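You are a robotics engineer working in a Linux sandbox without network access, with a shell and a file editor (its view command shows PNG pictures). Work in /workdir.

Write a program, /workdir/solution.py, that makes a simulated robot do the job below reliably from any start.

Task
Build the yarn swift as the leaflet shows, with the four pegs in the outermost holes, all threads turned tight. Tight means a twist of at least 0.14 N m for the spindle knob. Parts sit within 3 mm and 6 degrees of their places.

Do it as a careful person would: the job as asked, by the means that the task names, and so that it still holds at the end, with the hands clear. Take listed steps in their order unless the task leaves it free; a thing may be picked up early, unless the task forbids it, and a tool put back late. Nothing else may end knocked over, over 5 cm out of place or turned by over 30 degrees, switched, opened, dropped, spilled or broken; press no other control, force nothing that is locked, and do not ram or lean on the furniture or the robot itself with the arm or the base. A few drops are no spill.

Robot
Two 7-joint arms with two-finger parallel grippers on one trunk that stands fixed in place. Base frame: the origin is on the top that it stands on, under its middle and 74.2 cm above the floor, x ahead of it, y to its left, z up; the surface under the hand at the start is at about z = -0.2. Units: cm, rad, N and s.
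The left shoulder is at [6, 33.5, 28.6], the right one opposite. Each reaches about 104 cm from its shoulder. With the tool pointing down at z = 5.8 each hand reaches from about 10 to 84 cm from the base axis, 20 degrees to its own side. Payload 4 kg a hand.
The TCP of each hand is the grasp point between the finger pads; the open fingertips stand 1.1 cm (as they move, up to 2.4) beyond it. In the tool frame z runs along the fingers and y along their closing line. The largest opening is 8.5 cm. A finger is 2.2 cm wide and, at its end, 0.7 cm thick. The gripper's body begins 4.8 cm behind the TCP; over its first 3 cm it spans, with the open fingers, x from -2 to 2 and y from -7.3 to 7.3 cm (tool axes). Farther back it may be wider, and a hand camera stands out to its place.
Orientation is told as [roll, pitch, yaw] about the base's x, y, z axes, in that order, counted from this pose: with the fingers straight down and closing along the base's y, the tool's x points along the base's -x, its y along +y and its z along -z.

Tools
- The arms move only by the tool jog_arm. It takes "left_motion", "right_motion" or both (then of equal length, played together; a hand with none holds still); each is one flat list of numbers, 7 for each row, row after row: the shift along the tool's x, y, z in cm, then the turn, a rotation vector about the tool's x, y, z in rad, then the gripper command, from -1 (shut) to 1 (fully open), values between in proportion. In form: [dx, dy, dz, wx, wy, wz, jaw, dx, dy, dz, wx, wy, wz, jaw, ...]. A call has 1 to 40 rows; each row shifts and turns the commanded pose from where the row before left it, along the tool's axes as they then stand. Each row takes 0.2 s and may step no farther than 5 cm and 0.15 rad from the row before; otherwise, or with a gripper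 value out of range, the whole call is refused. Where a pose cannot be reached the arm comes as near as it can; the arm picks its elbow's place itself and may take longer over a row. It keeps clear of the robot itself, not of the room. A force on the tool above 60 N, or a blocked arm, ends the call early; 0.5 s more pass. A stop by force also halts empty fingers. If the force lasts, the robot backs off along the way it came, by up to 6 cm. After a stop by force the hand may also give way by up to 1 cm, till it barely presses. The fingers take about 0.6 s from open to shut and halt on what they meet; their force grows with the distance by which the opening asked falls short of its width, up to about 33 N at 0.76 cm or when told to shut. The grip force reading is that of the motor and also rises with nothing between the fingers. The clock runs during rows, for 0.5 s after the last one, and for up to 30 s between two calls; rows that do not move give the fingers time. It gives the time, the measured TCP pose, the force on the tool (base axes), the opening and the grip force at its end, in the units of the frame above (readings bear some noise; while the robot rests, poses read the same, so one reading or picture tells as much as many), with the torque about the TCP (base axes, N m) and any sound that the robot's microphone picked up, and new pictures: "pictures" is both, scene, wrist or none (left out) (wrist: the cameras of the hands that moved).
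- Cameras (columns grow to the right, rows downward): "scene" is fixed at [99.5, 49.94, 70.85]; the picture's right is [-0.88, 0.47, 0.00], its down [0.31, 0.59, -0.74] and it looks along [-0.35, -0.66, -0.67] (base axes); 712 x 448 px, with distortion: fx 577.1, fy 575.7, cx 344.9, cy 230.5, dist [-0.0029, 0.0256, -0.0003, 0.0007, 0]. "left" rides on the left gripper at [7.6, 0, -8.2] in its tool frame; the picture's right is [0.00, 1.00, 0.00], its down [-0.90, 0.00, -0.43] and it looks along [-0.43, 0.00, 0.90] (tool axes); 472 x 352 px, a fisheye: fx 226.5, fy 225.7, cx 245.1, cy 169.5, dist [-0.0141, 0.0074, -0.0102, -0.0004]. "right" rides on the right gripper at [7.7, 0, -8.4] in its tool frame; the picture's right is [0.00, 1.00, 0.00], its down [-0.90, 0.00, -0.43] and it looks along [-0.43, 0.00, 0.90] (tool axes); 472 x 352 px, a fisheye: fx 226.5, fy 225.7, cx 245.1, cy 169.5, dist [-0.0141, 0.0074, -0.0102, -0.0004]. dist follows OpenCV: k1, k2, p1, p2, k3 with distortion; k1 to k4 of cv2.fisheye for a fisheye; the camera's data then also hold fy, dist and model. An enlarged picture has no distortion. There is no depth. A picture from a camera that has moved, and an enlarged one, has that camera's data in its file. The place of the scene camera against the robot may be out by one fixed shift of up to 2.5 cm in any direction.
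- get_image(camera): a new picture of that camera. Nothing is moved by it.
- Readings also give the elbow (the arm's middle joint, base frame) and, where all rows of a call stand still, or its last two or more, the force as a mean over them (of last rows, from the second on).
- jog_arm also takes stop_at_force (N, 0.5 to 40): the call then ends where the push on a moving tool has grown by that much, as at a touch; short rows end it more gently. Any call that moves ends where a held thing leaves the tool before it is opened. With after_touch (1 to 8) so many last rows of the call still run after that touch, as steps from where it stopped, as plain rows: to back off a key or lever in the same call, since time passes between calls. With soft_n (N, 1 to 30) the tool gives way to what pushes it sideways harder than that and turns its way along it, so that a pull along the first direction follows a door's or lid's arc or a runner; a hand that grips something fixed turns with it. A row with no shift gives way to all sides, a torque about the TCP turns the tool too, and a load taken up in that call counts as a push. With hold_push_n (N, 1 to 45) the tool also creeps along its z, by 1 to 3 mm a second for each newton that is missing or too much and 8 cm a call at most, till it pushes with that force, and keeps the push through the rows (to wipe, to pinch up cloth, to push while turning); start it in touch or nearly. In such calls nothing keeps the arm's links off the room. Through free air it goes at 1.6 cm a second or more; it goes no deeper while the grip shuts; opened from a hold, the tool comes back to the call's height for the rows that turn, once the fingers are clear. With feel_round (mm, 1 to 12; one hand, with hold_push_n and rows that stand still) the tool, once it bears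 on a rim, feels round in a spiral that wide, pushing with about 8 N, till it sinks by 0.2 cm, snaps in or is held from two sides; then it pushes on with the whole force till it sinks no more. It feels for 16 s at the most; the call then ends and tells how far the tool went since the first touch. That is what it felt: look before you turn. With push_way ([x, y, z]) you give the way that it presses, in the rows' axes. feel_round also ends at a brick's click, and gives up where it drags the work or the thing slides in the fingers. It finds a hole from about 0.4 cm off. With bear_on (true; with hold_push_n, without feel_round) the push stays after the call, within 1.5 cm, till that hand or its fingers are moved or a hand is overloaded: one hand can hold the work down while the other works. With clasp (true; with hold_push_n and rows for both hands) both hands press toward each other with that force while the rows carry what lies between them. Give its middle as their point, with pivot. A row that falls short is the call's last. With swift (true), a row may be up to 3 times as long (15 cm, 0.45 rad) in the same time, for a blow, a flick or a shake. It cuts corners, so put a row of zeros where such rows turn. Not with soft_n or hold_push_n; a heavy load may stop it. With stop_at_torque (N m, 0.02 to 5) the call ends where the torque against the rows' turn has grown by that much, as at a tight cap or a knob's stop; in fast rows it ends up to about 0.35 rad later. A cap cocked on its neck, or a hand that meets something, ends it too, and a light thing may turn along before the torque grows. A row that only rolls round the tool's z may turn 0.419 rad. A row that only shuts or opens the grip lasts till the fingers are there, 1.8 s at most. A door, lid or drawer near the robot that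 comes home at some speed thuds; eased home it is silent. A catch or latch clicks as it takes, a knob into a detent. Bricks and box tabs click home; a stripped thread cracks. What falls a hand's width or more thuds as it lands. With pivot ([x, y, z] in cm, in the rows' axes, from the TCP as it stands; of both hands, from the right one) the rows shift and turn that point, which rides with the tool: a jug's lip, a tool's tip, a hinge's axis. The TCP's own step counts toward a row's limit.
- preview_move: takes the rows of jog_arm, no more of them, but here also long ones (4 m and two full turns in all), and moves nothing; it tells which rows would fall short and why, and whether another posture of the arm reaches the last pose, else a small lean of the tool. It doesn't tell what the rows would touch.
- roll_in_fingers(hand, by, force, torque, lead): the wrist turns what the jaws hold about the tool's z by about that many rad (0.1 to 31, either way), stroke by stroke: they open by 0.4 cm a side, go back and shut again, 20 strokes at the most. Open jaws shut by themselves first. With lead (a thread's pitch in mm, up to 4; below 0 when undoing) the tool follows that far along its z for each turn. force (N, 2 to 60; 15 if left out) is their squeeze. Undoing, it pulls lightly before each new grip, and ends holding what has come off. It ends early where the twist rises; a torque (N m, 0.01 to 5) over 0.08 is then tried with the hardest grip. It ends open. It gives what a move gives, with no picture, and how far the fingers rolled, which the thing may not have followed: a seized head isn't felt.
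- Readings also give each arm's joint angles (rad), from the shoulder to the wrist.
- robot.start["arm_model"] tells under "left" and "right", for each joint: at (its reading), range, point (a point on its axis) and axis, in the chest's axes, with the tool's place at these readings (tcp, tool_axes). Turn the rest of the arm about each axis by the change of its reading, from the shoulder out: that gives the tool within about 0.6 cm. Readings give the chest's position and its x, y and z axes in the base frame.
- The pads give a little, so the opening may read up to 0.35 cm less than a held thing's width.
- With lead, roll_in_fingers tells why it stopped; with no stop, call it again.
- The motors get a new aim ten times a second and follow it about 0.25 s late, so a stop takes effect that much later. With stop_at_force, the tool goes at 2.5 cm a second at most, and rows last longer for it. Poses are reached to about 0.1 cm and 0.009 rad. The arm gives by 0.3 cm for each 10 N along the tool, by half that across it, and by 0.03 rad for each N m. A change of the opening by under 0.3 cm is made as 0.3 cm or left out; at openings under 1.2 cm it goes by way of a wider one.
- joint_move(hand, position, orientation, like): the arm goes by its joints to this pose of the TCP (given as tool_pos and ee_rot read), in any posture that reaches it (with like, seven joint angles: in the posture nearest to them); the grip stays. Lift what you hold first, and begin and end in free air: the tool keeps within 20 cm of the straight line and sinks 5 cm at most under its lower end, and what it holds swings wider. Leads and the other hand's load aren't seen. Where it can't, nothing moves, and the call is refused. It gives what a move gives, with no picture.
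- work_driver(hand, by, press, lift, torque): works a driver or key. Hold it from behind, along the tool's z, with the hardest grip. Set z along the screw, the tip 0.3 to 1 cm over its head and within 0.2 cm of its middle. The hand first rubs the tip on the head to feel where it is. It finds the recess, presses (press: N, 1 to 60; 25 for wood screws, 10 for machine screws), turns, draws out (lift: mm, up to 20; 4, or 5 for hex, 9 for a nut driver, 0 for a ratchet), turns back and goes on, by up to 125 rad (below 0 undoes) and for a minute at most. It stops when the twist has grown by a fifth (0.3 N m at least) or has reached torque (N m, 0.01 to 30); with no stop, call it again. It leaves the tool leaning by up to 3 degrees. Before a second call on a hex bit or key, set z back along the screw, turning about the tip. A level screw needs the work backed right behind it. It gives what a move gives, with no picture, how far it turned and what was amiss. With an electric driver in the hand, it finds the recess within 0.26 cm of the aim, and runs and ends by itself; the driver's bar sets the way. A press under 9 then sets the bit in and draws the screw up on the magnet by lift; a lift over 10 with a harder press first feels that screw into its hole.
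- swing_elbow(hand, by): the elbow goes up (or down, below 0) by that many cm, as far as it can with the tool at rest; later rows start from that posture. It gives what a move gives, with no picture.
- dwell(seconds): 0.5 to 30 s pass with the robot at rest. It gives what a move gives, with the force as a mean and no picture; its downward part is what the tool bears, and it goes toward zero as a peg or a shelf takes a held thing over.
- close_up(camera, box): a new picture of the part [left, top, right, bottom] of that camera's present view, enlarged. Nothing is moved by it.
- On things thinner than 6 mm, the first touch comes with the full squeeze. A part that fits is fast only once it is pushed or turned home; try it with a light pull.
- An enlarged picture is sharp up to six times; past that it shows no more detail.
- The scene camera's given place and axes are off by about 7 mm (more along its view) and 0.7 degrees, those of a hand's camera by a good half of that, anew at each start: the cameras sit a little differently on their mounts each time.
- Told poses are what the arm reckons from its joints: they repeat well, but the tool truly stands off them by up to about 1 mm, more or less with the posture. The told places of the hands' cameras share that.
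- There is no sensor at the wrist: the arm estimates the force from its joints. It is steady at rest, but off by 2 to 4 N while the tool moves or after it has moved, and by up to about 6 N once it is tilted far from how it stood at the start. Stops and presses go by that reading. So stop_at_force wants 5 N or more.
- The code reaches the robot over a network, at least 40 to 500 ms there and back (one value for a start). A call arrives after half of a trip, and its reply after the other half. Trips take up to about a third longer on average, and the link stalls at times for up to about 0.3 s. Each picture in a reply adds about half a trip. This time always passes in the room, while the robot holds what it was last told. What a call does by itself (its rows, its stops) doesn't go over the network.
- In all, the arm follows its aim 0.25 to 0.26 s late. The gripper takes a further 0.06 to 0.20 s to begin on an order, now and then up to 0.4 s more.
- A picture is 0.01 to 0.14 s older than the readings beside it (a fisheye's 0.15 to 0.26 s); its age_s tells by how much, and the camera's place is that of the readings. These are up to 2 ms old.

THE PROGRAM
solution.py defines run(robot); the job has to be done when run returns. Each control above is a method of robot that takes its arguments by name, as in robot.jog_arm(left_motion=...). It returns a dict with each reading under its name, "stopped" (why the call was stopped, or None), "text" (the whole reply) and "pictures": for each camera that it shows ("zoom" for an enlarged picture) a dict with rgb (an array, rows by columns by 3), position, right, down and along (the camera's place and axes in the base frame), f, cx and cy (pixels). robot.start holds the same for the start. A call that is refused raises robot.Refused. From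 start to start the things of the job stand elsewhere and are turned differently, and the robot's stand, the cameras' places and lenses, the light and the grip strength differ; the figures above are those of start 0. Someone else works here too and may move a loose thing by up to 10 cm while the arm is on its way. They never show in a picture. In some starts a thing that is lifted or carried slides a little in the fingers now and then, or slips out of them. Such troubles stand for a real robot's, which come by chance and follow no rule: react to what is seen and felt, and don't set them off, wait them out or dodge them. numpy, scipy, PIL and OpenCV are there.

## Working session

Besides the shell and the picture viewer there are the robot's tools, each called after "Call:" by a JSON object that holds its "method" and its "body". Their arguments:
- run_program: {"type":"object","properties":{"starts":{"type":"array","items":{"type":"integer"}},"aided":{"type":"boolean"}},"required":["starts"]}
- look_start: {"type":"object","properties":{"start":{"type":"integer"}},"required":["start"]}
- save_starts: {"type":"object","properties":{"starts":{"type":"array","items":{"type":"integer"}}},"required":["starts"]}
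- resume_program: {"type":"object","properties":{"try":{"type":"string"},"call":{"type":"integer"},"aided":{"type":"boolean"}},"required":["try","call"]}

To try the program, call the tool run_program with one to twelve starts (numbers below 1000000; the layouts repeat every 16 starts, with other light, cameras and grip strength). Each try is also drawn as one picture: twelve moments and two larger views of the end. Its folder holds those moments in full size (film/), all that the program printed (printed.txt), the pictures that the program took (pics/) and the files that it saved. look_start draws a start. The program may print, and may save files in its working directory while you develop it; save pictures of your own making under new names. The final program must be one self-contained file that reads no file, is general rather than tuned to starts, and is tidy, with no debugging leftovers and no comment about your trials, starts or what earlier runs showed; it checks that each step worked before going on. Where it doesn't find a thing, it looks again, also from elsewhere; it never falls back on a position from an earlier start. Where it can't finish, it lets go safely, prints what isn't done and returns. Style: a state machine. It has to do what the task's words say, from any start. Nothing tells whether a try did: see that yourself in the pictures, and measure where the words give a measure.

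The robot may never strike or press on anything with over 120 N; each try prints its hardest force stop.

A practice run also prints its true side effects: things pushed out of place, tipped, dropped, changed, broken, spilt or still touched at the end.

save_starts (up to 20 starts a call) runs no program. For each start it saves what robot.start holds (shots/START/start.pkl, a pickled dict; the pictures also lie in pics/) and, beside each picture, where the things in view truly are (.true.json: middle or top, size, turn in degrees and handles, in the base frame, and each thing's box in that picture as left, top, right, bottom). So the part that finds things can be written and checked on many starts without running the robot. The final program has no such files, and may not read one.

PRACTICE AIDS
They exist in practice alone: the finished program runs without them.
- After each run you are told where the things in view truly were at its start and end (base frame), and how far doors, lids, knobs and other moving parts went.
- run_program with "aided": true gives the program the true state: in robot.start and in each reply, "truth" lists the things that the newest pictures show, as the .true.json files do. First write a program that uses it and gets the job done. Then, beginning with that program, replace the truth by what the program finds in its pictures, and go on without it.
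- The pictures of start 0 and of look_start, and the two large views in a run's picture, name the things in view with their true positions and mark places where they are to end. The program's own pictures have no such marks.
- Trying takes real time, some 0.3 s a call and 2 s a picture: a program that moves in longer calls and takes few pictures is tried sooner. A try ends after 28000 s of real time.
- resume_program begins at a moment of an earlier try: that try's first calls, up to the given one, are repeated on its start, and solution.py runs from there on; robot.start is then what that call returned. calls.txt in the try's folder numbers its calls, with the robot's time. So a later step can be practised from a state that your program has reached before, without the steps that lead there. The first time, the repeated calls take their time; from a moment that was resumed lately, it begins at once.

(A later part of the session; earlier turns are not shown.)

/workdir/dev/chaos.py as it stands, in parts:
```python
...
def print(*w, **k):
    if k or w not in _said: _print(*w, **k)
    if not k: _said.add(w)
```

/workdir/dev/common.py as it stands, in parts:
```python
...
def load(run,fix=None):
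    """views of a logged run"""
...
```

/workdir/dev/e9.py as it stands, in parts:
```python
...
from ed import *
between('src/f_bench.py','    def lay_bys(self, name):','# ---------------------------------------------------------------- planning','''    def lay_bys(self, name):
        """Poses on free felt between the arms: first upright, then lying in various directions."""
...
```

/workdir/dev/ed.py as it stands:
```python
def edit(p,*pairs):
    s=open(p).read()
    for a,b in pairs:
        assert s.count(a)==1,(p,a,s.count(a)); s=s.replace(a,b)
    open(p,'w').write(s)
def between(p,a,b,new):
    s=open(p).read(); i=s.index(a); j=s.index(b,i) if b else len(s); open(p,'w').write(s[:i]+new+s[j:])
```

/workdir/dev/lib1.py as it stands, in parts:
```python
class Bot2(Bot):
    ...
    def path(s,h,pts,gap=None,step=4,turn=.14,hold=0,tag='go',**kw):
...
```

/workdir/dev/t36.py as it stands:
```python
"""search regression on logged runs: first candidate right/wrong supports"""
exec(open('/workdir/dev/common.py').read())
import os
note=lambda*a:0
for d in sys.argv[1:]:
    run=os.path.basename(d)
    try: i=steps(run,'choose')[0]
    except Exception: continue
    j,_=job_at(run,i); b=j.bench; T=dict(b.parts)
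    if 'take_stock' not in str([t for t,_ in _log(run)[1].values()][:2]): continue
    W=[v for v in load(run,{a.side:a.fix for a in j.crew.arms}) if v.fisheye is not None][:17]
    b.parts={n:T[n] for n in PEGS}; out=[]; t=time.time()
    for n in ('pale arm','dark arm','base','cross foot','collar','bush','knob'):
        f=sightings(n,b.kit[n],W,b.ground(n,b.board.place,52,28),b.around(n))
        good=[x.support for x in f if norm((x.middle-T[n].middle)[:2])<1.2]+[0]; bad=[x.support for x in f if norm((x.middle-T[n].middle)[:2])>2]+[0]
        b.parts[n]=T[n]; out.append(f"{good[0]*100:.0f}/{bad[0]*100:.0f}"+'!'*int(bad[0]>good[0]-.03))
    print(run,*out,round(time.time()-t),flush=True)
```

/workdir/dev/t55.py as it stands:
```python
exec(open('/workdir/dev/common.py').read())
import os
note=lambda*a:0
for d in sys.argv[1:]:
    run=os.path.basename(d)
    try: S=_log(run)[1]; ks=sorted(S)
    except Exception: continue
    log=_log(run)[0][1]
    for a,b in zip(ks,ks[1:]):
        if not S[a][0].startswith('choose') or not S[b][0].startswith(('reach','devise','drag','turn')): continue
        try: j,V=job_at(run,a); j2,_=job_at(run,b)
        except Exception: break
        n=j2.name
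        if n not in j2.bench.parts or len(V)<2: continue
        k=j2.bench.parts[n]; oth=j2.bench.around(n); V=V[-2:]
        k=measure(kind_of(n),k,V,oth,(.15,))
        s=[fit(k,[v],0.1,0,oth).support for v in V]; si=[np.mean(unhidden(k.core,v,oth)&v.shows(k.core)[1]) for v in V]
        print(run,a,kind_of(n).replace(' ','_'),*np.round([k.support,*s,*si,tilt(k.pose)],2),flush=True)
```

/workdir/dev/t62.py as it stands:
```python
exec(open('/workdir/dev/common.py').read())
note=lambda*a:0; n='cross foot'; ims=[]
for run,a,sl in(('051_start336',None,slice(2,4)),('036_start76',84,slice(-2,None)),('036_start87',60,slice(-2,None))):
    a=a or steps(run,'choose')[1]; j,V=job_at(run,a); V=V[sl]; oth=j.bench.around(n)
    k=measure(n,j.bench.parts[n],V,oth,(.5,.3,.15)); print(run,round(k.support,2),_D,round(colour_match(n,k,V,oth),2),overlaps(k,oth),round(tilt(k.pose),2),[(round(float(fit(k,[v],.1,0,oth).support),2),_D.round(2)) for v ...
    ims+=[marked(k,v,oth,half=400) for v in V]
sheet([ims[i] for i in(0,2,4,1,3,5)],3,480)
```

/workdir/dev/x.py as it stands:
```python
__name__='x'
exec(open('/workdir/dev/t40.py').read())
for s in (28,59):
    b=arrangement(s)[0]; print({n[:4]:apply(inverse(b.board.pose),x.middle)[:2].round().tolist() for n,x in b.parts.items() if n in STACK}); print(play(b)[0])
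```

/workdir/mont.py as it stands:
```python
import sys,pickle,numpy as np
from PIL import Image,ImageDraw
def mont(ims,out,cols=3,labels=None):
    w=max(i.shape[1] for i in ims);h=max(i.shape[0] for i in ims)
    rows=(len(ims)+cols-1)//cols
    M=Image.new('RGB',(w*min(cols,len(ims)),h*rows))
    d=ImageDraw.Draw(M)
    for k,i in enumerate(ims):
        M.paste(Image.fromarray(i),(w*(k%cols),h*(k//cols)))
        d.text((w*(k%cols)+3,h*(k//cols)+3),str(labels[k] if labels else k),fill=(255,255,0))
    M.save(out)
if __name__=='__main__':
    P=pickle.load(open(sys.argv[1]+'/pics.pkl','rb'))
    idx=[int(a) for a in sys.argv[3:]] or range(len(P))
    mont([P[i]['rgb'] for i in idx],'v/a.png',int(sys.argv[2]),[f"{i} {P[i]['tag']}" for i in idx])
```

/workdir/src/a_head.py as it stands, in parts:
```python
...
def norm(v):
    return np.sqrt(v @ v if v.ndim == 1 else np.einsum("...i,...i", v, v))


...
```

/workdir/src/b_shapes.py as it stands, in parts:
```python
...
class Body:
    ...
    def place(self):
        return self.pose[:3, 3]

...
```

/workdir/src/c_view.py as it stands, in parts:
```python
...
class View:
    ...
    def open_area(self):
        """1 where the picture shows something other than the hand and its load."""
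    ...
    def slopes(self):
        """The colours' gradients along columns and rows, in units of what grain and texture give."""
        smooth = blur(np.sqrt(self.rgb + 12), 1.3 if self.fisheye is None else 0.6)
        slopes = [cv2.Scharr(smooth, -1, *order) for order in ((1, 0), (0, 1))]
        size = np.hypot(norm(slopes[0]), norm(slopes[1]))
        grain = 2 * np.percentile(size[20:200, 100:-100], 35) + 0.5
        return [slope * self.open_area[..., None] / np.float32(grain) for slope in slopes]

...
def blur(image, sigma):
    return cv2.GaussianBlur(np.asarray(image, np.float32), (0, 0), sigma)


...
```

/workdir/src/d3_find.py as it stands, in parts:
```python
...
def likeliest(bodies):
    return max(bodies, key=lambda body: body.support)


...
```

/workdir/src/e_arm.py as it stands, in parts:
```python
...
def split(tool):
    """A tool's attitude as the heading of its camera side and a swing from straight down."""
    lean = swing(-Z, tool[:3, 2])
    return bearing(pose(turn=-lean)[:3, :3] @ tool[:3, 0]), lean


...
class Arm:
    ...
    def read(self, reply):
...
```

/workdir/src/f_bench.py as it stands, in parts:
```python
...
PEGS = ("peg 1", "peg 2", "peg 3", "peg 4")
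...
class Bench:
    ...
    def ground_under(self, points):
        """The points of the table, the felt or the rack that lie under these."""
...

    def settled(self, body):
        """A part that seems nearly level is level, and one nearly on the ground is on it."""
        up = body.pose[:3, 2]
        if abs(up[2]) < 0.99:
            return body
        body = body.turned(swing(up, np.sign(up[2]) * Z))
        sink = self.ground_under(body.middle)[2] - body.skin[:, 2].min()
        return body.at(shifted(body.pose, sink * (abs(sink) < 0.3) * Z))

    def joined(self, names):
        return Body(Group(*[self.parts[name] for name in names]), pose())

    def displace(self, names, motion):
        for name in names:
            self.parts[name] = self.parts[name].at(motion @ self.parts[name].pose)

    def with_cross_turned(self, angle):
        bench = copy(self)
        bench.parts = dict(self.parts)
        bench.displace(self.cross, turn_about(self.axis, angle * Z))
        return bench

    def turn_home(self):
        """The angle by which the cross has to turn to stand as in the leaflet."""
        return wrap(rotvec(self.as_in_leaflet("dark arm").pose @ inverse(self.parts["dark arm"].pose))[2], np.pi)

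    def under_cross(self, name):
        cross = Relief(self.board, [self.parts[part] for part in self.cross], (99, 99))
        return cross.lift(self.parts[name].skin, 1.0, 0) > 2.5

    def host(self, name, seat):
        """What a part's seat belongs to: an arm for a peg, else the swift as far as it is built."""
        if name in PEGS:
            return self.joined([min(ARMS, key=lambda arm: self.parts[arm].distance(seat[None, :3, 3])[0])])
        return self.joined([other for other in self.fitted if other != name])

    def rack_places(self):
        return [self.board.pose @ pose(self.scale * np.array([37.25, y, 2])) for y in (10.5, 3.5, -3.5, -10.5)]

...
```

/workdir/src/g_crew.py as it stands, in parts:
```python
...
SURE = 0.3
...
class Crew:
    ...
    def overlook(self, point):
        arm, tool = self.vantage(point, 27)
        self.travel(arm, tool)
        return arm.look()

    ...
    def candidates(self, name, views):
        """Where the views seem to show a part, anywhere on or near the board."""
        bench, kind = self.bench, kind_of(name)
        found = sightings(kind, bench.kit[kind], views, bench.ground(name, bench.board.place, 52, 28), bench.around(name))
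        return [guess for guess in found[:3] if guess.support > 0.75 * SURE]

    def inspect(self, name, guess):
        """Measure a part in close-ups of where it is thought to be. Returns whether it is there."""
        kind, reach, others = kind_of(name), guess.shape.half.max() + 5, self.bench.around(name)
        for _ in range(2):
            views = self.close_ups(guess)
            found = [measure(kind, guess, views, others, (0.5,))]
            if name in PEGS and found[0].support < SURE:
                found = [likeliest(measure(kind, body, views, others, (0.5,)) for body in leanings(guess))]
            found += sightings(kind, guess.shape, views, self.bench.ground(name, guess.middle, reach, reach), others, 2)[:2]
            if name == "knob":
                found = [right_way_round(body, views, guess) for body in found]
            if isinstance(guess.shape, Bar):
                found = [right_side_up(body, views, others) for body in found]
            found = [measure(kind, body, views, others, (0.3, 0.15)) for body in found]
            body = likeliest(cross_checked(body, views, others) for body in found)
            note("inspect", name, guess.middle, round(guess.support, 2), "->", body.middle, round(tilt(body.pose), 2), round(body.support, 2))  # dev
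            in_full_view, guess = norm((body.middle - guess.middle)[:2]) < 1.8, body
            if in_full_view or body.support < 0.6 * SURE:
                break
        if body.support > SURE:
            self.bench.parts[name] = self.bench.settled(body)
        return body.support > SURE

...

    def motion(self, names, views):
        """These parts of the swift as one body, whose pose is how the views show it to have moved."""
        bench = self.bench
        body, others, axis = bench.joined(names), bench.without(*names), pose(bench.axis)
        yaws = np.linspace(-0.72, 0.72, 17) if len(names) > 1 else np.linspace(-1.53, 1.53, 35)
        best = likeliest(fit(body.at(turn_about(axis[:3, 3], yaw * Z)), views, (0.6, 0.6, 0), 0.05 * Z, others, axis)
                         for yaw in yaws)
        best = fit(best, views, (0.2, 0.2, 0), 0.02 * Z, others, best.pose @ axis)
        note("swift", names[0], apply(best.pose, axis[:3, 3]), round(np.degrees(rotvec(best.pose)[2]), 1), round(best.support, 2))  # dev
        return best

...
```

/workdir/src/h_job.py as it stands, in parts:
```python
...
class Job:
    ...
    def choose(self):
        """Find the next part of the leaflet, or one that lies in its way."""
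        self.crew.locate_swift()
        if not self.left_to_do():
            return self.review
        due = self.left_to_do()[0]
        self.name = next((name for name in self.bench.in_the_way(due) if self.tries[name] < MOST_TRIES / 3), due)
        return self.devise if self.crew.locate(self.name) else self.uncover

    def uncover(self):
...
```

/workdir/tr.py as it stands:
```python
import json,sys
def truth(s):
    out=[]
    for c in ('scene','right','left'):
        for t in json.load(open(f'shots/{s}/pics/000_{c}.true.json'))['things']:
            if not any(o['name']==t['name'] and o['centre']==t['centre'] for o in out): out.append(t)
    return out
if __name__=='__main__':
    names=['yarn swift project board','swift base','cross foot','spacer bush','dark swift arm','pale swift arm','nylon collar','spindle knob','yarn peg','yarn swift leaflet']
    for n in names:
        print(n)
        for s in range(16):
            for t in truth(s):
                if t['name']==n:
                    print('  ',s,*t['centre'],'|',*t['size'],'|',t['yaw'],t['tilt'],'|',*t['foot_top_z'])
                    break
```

View /workdir/v/a.png

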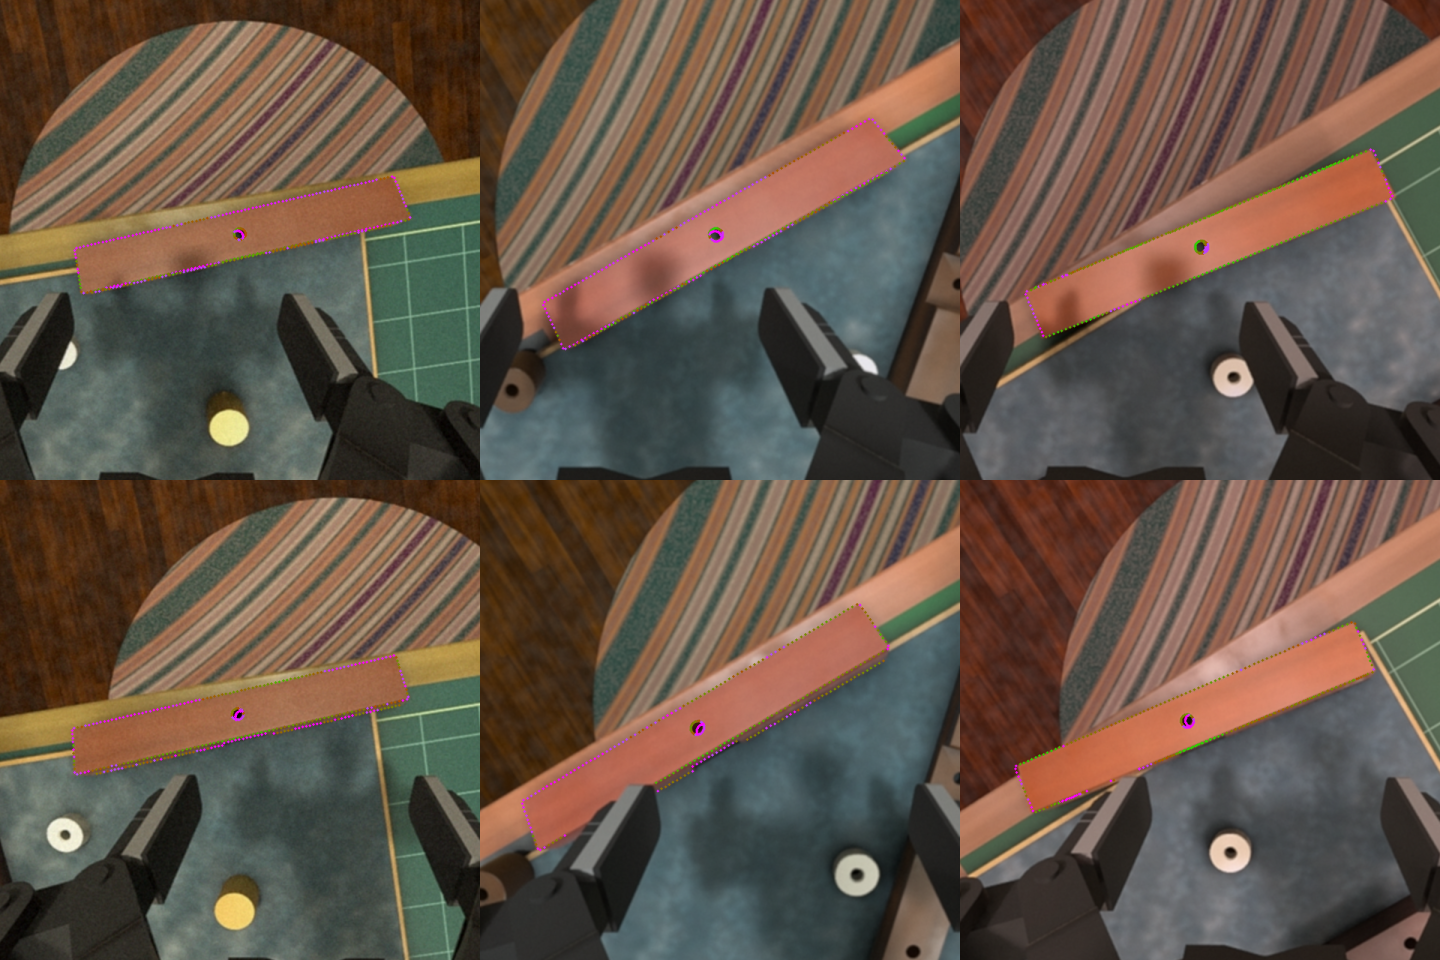

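```bash
cd /workdir && cat > dev/t63.py <<'EOF'
exec(open('/workdir/dev/common.py').read())
import collections
R=collections.defaultdict(list)
for run in('051_start336','036_start76','036_start87','043_start200','035_start66','036_start105','043_start204'):
    rows=[]
    for v in load(run):
        sm=blur(np.sqrt(v.rgb+12),1.3 if v.fisheye is None else .6); size=np.hypot(*[norm(cv2.Scharr(sm,-1,*o)) for o in((1,0),(0,1))])
        up=2*np.percentile(size[20:200,100:-100],35)+.5; al=2*np.percentile(size[20:-20,100:-100][v.open_area[20:-20,100:-100]>0],[25,35])+.5
        rows.append((v.side,v.fisheye is None,v.tag.split()[0],up,*al))
    for r in rows:
        ref=np.median([q[3] for q in rows if q[:2]==r[:2]]); R[r[1:3]].append(np.array(r[3:])/ref)
print(v.rgb.shape)
for k,a in R.items():
    a=np.array(a)
    if len(a)>15: print(k,len(a),*[np.percentile(c,[2,50,90,100]).round(2) for c in a.T],np.percentile(np.minimum(1,a[:,2]/a[:,0]),[0,10,50]).round(2))
EOF
python3 dev/t63.py
```

```text
(472, 472, 3)
(False, 'survey') 84 [0.87 1.02 1.13 1.84] [0.68 0.83 0.92 1.44] [0.92 1.04 1.16 1.79] [0.94 0.98 1.  ]
(False, 'take_stock') 21 [1.09 1.24 1.43 1.45] [0.84 0.93 1.   1.06] [1.08 1.2  1.29 1.38] [0.9  0.93 0.97]
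(True, 'take_stock') 98 [0.38 0.99 1.91 3.21] [0.3  0.82 1.22 1.65] [0.37 1.02 1.54 2.19] [0.58 0.81 0.99]
(True, 'choose') 382 [0.43 1.08 2.06 3.26] [0.35 0.95 1.39 1.91] [0.41 1.17 1.8  2.35] [0.58 0.86 1.  ]
(False, 'reach') 78 [0.63 0.89 1.11 1.88] [0.53 0.74 0.88 1.28] [0.66 0.93 1.08 1.67] [0.89 0.97 1.  ]
(True, 'align') 132 [0.46 1.06 1.57 2.01] [0.46 0.84 1.22 1.55] [0.54 1.02 1.51 1.96] [0.8  0.93 0.98]
(True, 'enter') 60 [0.4  0.78 1.04 1.33] [0.4  0.67 0.88 1.05] [0.45 0.81 1.06 1.25] [0.77 0.93 1.  ]
(True, 'check') 120 [0.4  0.84 1.81 2.3 ] [0.37 0.74 1.33 1.63] [0.43 0.88 1.73 2.09] [0.81 0.88 1.  ]
(True, 'review') 48 [0.6  0.87 0.98 1.1 ] [0.53 0.72 0.83 0.89] [0.63 0.86 0.98 1.05] [0.77 0.89 1.  ]
```

```bash
cd /workdir && export OMP_NUM_THREADS=1 OPENBLAS_NUM_THREADS=1 && python3 - <<'EOF'
import sys; sys.path.insert(0,'/workdir/dev')
from ed import edit
edit('src/c_view.py',
('''        grain = 2 * np.percentile(size[20:200, 100:-100], 35) + 0.5
''','''        # A patterned floor may fill the picture's upper part, so the smoothest of the rest counts too.
        upper, whole = size[20:200, 100:-100], size[20:-20, 100:-100][self.open_area[20:-20, 100:-100] > 0]
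        grain = min(2 * np.percentile(upper, 35), 3.5 * np.percentile(np.r_[whole, upper.max()], 15)) + 0.5
'''))
EOF
sed -i 's/al=2\*np.percentile(\(.*\),\[25,35\])+.5/al=np.array([4.5,3.5])*np.percentile(\1,[10,15])+.5/' dev/t63.py; python3 dev/t63.py; python3 dev/t62.py
```

```text
(472, 472, 3)
(False, 'survey') 84 [0.87 1.02 1.13 1.84] [0.8  1.12 1.29 1.96] [0.79 1.06 1.2  1.86] [0.71 0.91 1.  ]
(False, 'take_stock') 21 [1.09 1.24 1.43 1.45] [0.99 1.21 1.32 1.35] [0.98 1.18 1.26 1.3 ] [0.77 0.82 0.92]
(True, 'take_stock') 98 [0.38 0.99 1.91 3.21] [0.26 0.96 1.53 1.83] [0.29 0.95 1.48 1.89] [0.54 0.7  1.  ]
(True, 'choose') 382 [0.43 1.08 2.06 3.26] [0.46 1.26 1.77 2.64] [0.43 1.18 1.71 2.51] [0.49 0.78 1.  ]
(False, 'reach') 78 [0.63 0.89 1.11 1.88] [0.7  1.02 1.26 1.59] [0.67 0.96 1.19 1.56] [0.83 0.98 1.  ]
(True, 'align') 132 [0.46 1.06 1.57 2.01] [0.61 1.11 1.59 1.92] [0.58 1.06 1.53 1.89] [0.67 0.88 1.  ]
(True, 'enter') 60 [0.4  0.78 1.04 1.33] [0.54 0.92 1.25 1.5 ] [0.51 0.85 1.15 1.39] [0.72 0.96 1.  ]
(True, 'check') 120 [0.4  0.84 1.81 2.3 ] [0.49 1.06 1.71 2.08] [0.46 0.97 1.65 2.02] [0.75 0.88 1.  ]
(True, 'review') 48 [0.6  0.87 0.98 1.1 ] [0.69 1.07 1.21 1.3 ] [0.65 0.97 1.11 1.19] [0.76 0.96 1.  ]
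051_start336 0.33 [0.319 0.356 0.309] 1.0 False 0.3 [(0.33, array([0.33, 0.36, 0.29])), (0.34, array([0.3 , 0.38, 0.33]))]
036_start76 0.38 [0.306 0.449 0.388] 1.0 False 0.31 [(0.35, array([0.28, 0.45, 0.34])), (0.4, array([0.32, 0.47, 0.41]))]
036_start87 0.41 [0.339 0.589 0.337] 1.0 False 0.08 [(0.47, array([0.38, 0.69, 0.39])), (0.38, array([0.3 , 0.55, 0.32]))]
```

```bash
cd /workdir && python3 - <<'EOF'
import re,glob,numpy as np
for f in sorted(glob.glob('runs/0[2-5]*/notes.txt')):
    last=None
    for l in open(f):
        if not l.startswith('inspect'): continue
        v=np.array(re.findall(r'-?\d+\.\d*',l[l.index('['):]),float)
        if len(v)!=9: continue
        second=last is not None and np.allclose(last,v[:3]); last=v[4:7]
        d=np.linalg.norm(v[:3]-v[4:7])
        if d<.6 and .2<v[8]<=.3 and not second: print(f[5:-10],l[8:l.index('[')],v[4:7].round(1),v[3],v[8],round(d,2))
EOF
```

```text
026_start56 collar  [ 62.8 -31.6   0.5] 0.0 0.21 0.04
026_start56 collar  [ 62.8 -31.5   0.5] 0.0 0.24 0.06
027_start57 knob  [52.1  3.4  2. ] 0.55 0.28 0.33
027_start57 knob  [52.   3.4  2. ] 0.65 0.29 0.16
035_start64 cross foot  [ 76.3 -40.5   1.6] 0.4 0.3 0.07
043_start206 collar  [ 61.3 -14.1   1.4] 0.0 0.25 0.23
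051_start336 cross foot  [ 76.3 -40.5   1.6] 0.41 0.28 0.06
051_start336 cross foot  [ 76.3 -40.5   1.6] 0.34 0.28 0.55
```

```bash
cd /workdir && export OMP_NUM_THREADS=1 OPENBLAS_NUM_THREADS=1 && python3 - <<'EOF'
import sys; sys.path.insert(0,'/workdir/dev')
from ed import edit
s=open('src/g_crew.py').read(); a=s.index('        if body.support > SURE:\n            self.bench.parts[name] = self.bench.settled(body)'); b=s.index('    def motion(self')
s=s[:a]+'''        return body

    def guesses(self, name, views):
        """Where a part may be: where it was last or the views show it, then wherever new looks show it."""
        lookouts, tried = self.lookouts(), []
        for guess in self.candidates(name, views)[:1] if views else [self.bench.parts[name]]:
            yield guess
            lookouts = [guess.middle] + sorted(lookouts, key=lambda point: norm(point - guess.middle))
        views = []
        for lookout in lookouts:
            views.append(self.overlook(lookout))
            for guess in self.candidates(name, views):
                if all(norm(guess.middle - place) > 2 for place in tried):
                    tried.append(guess.middle)
                    yield guess

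    def locate(self, name, views=(), thorough=False):
        """Find a part. Unless one find leaves no doubt, the best of all counts. Returns whether there was any."""
        found = []
        for guess in self.guesses(name, views):
            body = self.inspect(name, guess)
            if self.bench.is_rack(name, body):
                continue
            as_expected = norm(body.middle - guess.middle) < 0.3
            if body.support > (0.8 if as_expected else 1.3) * SURE and not thorough:
                found = [body]
                break
            if body.support > SURE:
                found.append(body)
        if found:
            self.bench.parts[name] = self.bench.settled(likeliest(found))
        return bool(found)

'''+s[b:]; open('src/g_crew.py','w').write(s)
edit('src/g_crew.py',
('''        """Measure a part in close-ups of where it is thought to be. Returns whether it is there."""''','''        """A part as measured in close-ups of where it is thought to be."""'''),
('''        return [guess for guess in found[:3] if guess.support > 0.75 * SURE]''','''        return [guess for guess in found if guess.support > 0.75 * SURE and not bench.is_rack(name, guess)][:3]'''))
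edit('src/f_bench.py',
('''    def settled(self, body):''','''    def is_rack(self, name, body):
        """Whether what looks like a part is only the rack, which bears nothing but pegs."""
        return name not in PEGS and self.ground_under(body.middle)[2] > self.board.place[2] + 1

    def settled(self, body):'''))
edit('src/h_job.py',
('''        return self.devise if self.crew.locate(self.name) else self.uncover
''','''        found = self.crew.locate(self.name, thorough=self.tries[self.name] % 5 == 4)
        return self.devise if found else self.uncover
'''))
edit('src/c_view.py',
('''        upper, whole = size[20:200, 100:-100], size[20:-20, 100:-100][self.open_area[20:-20, 100:-100] > 0]
        grain = min(2 * np.percentile(upper, 35), 3.5 * np.percentile(np.r_[whole, upper.max()], 15)) + 0.5
''','''        upper, whole = size[20:200, 100:-100], size[20:-20, 100:-100][self.open_area[20:-20, 100:-100] > 0]
        grain = min(2 * np.percentile(upper, 35), 3.5 * np.percentile(whole if whole.size else upper, 15)) + 0.5
'''))
import re,glob,numpy as np,collections
C=collections.Counter(); N=0
for f in sorted(glob.glob('runs/0[3-5]*/notes.txt')):
    last=None; N+=1
    for l in open(f):
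        if not l.startswith('inspect'): continue
        v=np.array(re.findall(r'-?\d+\.\d*',l[l.index('['):]),float)
        if len(v)==9 and np.linalg.norm(v[:3]-v[4:7])>.3 and .3<v[8]<.39: C[l[8:l.index('[')]]+=1
print(N,C)
EOF
ls -d runs/03[3-6]* runs/043* runs/047* | xargs -P 2 -n 3 python3 dev/t55.py > v/t55b.txt 2>&1
python3 - <<'EOF'
import numpy as np
for f in('t55','t55b'):
    L=[l.split() for l in open(f'/workdir/v/{f}.txt') if len(l.split())==9]
    for k in sorted({l[2] for l in L}): print(k,np.percentile([float(l[3]) for l in L if l[2]==k],[0,5,50]).round(2),end=' ')
    print()
EOF
```

```text
38 Counter({'dark arm ': 3, 'knob ': 2, 'pale arm ': 2, 'peg 3 ': 1, 'cross foot ': 1})
bush [0.38 0.52 0.64] collar [0.42 0.45 0.59] cross_foot [0.25 0.31 0.51] dark_arm [0.36 0.38 0.52] knob [0.44 0.48 0.55] pale_arm [0.43 0.44 0.6 ] peg [0.33 0.39 0.56] 
bush [0.38 0.52 0.66] collar [0.42 0.45 0.6 ] cross_foot [0.26 0.38 0.53] dark_arm [0.38 0.39 0.52] knob [0.44 0.48 0.55] pale_arm [0.43 0.44 0.61] peg [0.33 0.39 0.56] 
```

```bash
cd /workdir && export OMP_NUM_THREADS=1 OPENBLAS_NUM_THREADS=1 && ls -d runs/035_start6[2-9] runs/036_start7* runs/043_start20[06] runs/051* | xargs -P 2 -n 7 python3 dev/t36.py
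```

```text
035_start62 46/29 49/30 46/25 54/22 48/28 54/23 46/18 35
035_start69 48/33 42/27 52/27 48/20 40/15 40/20 42/17 38
035_start63 40/29 38/28 50/25 52/21 46/16 42/20 51/15 35
036_start75 47/32 43/27 47/25 53/10 39/30 51/11 58/16 34
035_start64 58/42 47/30 48/23 56/19 47/19 47/19 55/15 33
036_start76 56/37 52/32 49/22 58/25 46/14 45/21 56/28 33
035_start65 53/37 44/30 53/22 40/27 47/18 54/17 35/21 32
036_start77 53/36 52/31 49/31 59/22 37/17 17/18! 56/16 31
035_start66 51/38 48/33 46/24 49/24 40/26 58/27 58/17 31
043_start200 62/42 58/35 30/15 62/26 54/22 44/13 59/10 31
035_start67 57/38 52/33 53/28 55/25 53/28 53/20 53/18 30
043_start206 58/40 55/34 53/26 59/21 47/31 62/24 49/20 31
035_start68 54/38 52/32 48/29 59/17 49/30 56/22 53/22 32
051_start336 52/38 41/32 48/24 51/23 47/15 36/20 57/14 32
```

```bash
cd /workdir && ls && ls bak && cat build.sh && wc -l src/*.py && diff -r bak/src_049 src
```

```text
__pycache__
bak
build.sh
dev
last.sh
mont.py
pics
runs
shots
solution.py
src
start0
tr.py
v
solution_049.py
src_020
src_023
src_024
src_026
src_027
src_035
src_036
src_037
src_044
src_049
#!/bin/bash
# build.sh            final file
# build.sh dev [x.py] with logging (and an experiment that replaces run)
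cd /workdir
cat src/*.py > solution.py
if [ "$1" = dev ]; then shift; cat "$@" dev/tail.py >> solution.py; else sed -i '/# dev$/d' solution.py; fi
python3 -m py_compile solution.py && wc -l solution.py
    99 src/a_head.py
   280 src/b_shapes.py
    97 src/c_view.py
    65 src/d1_calib.py
    92 src/d2_fit.py
   196 src/d3_find.py
   197 src/e_arm.py
   404 src/f_bench.py
   186 src/g_crew.py
   461 src/h_job.py
  2077 total
diff -r bak/src_049/c_view.py src/c_view.py
55c55,57
<         grain = 2 * np.percentile(size[20:200, 100:-100], 35) + 0.5
---
>         # A patterned floor may fill the picture's upper part, so the smoothest of the rest counts too.
>         upper, whole = size[20:200, 100:-100], size[20:-20, 100:-100][self.open_area[20:-20, 100:-100] > 0]
>         grain = min(2 * np.percentile(upper, 35), 3.5 * np.percentile(whole if whole.size else upper, 15)) + 0.5
diff -r bak/src_049/f_bench.py src/f_bench.py
95a96,99
>     def is_rack(self, name, body):
>         """Whether what looks like a part is only the rack, which bears nothing but pegs."""
>         return name not in PEGS and self.ground_under(body.middle)[2] > self.board.place[2] + 1
> 
diff -r bak/src_049/g_crew.py src/g_crew.py
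98c98
<         return [guess for guess in found[:3] if guess.support > 0.75 * SURE]
---
>         return [guess for guess in found if guess.support > 0.75 * SURE and not bench.is_rack(name, guess)][:3]
101c101
<         """Measure a part in close-ups of where it is thought to be. Returns whether it is there."""
---
>         """A part as measured in close-ups of where it is thought to be."""
119,121c119
<         if body.support > SURE:
<             self.bench.parts[name] = self.bench.settled(body)
<         return body.support > SURE
---
>         return body
123,124c121,122
<     def locate(self, name, views=()):
<         """Find a part: where it was last or the views show it, then afresh. Returns whether it did."""
---
>     def guesses(self, name, views):
>         """Where a part may be: where it was last or the views show it, then wherever new looks show it."""
127,128c125
<             if self.inspect(name, guess):
<                 return True
---
>             yield guess
135,136d131
<                     if self.inspect(name, guess):
<                         return True
138c133,150
<         return False
---
>                     yield guess
> 
>     def locate(self, name, views=(), thorough=False):
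>         """Find a part. Unless one find leaves no doubt, the best of all counts. Returns whether there was any."""
>         found = []
>         for guess in self.guesses(name, views):
>             body = self.inspect(name, guess)
>             if self.bench.is_rack(name, body):
>                 continue
>             as_expected = norm(body.middle - guess.middle) < 0.3
>             if body.support > (0.8 if as_expected else 1.3) * SURE and not thorough:
>                 found = [body]
>                 break
>             if body.support > SURE:
>                 found.append(body)
>         if found:
>             self.bench.parts[name] = self.bench.settled(likeliest(found))
>         return bool(found)
diff -r bak/src_049/h_job.py src/h_job.py
63c63,64
<         return self.devise if self.crew.locate(self.name) else self.uncover
---
>         found = self.crew.locate(self.name, thorough=self.tries[self.name] % 5 == 4)
>         return self.devise if found else self.uncover
```

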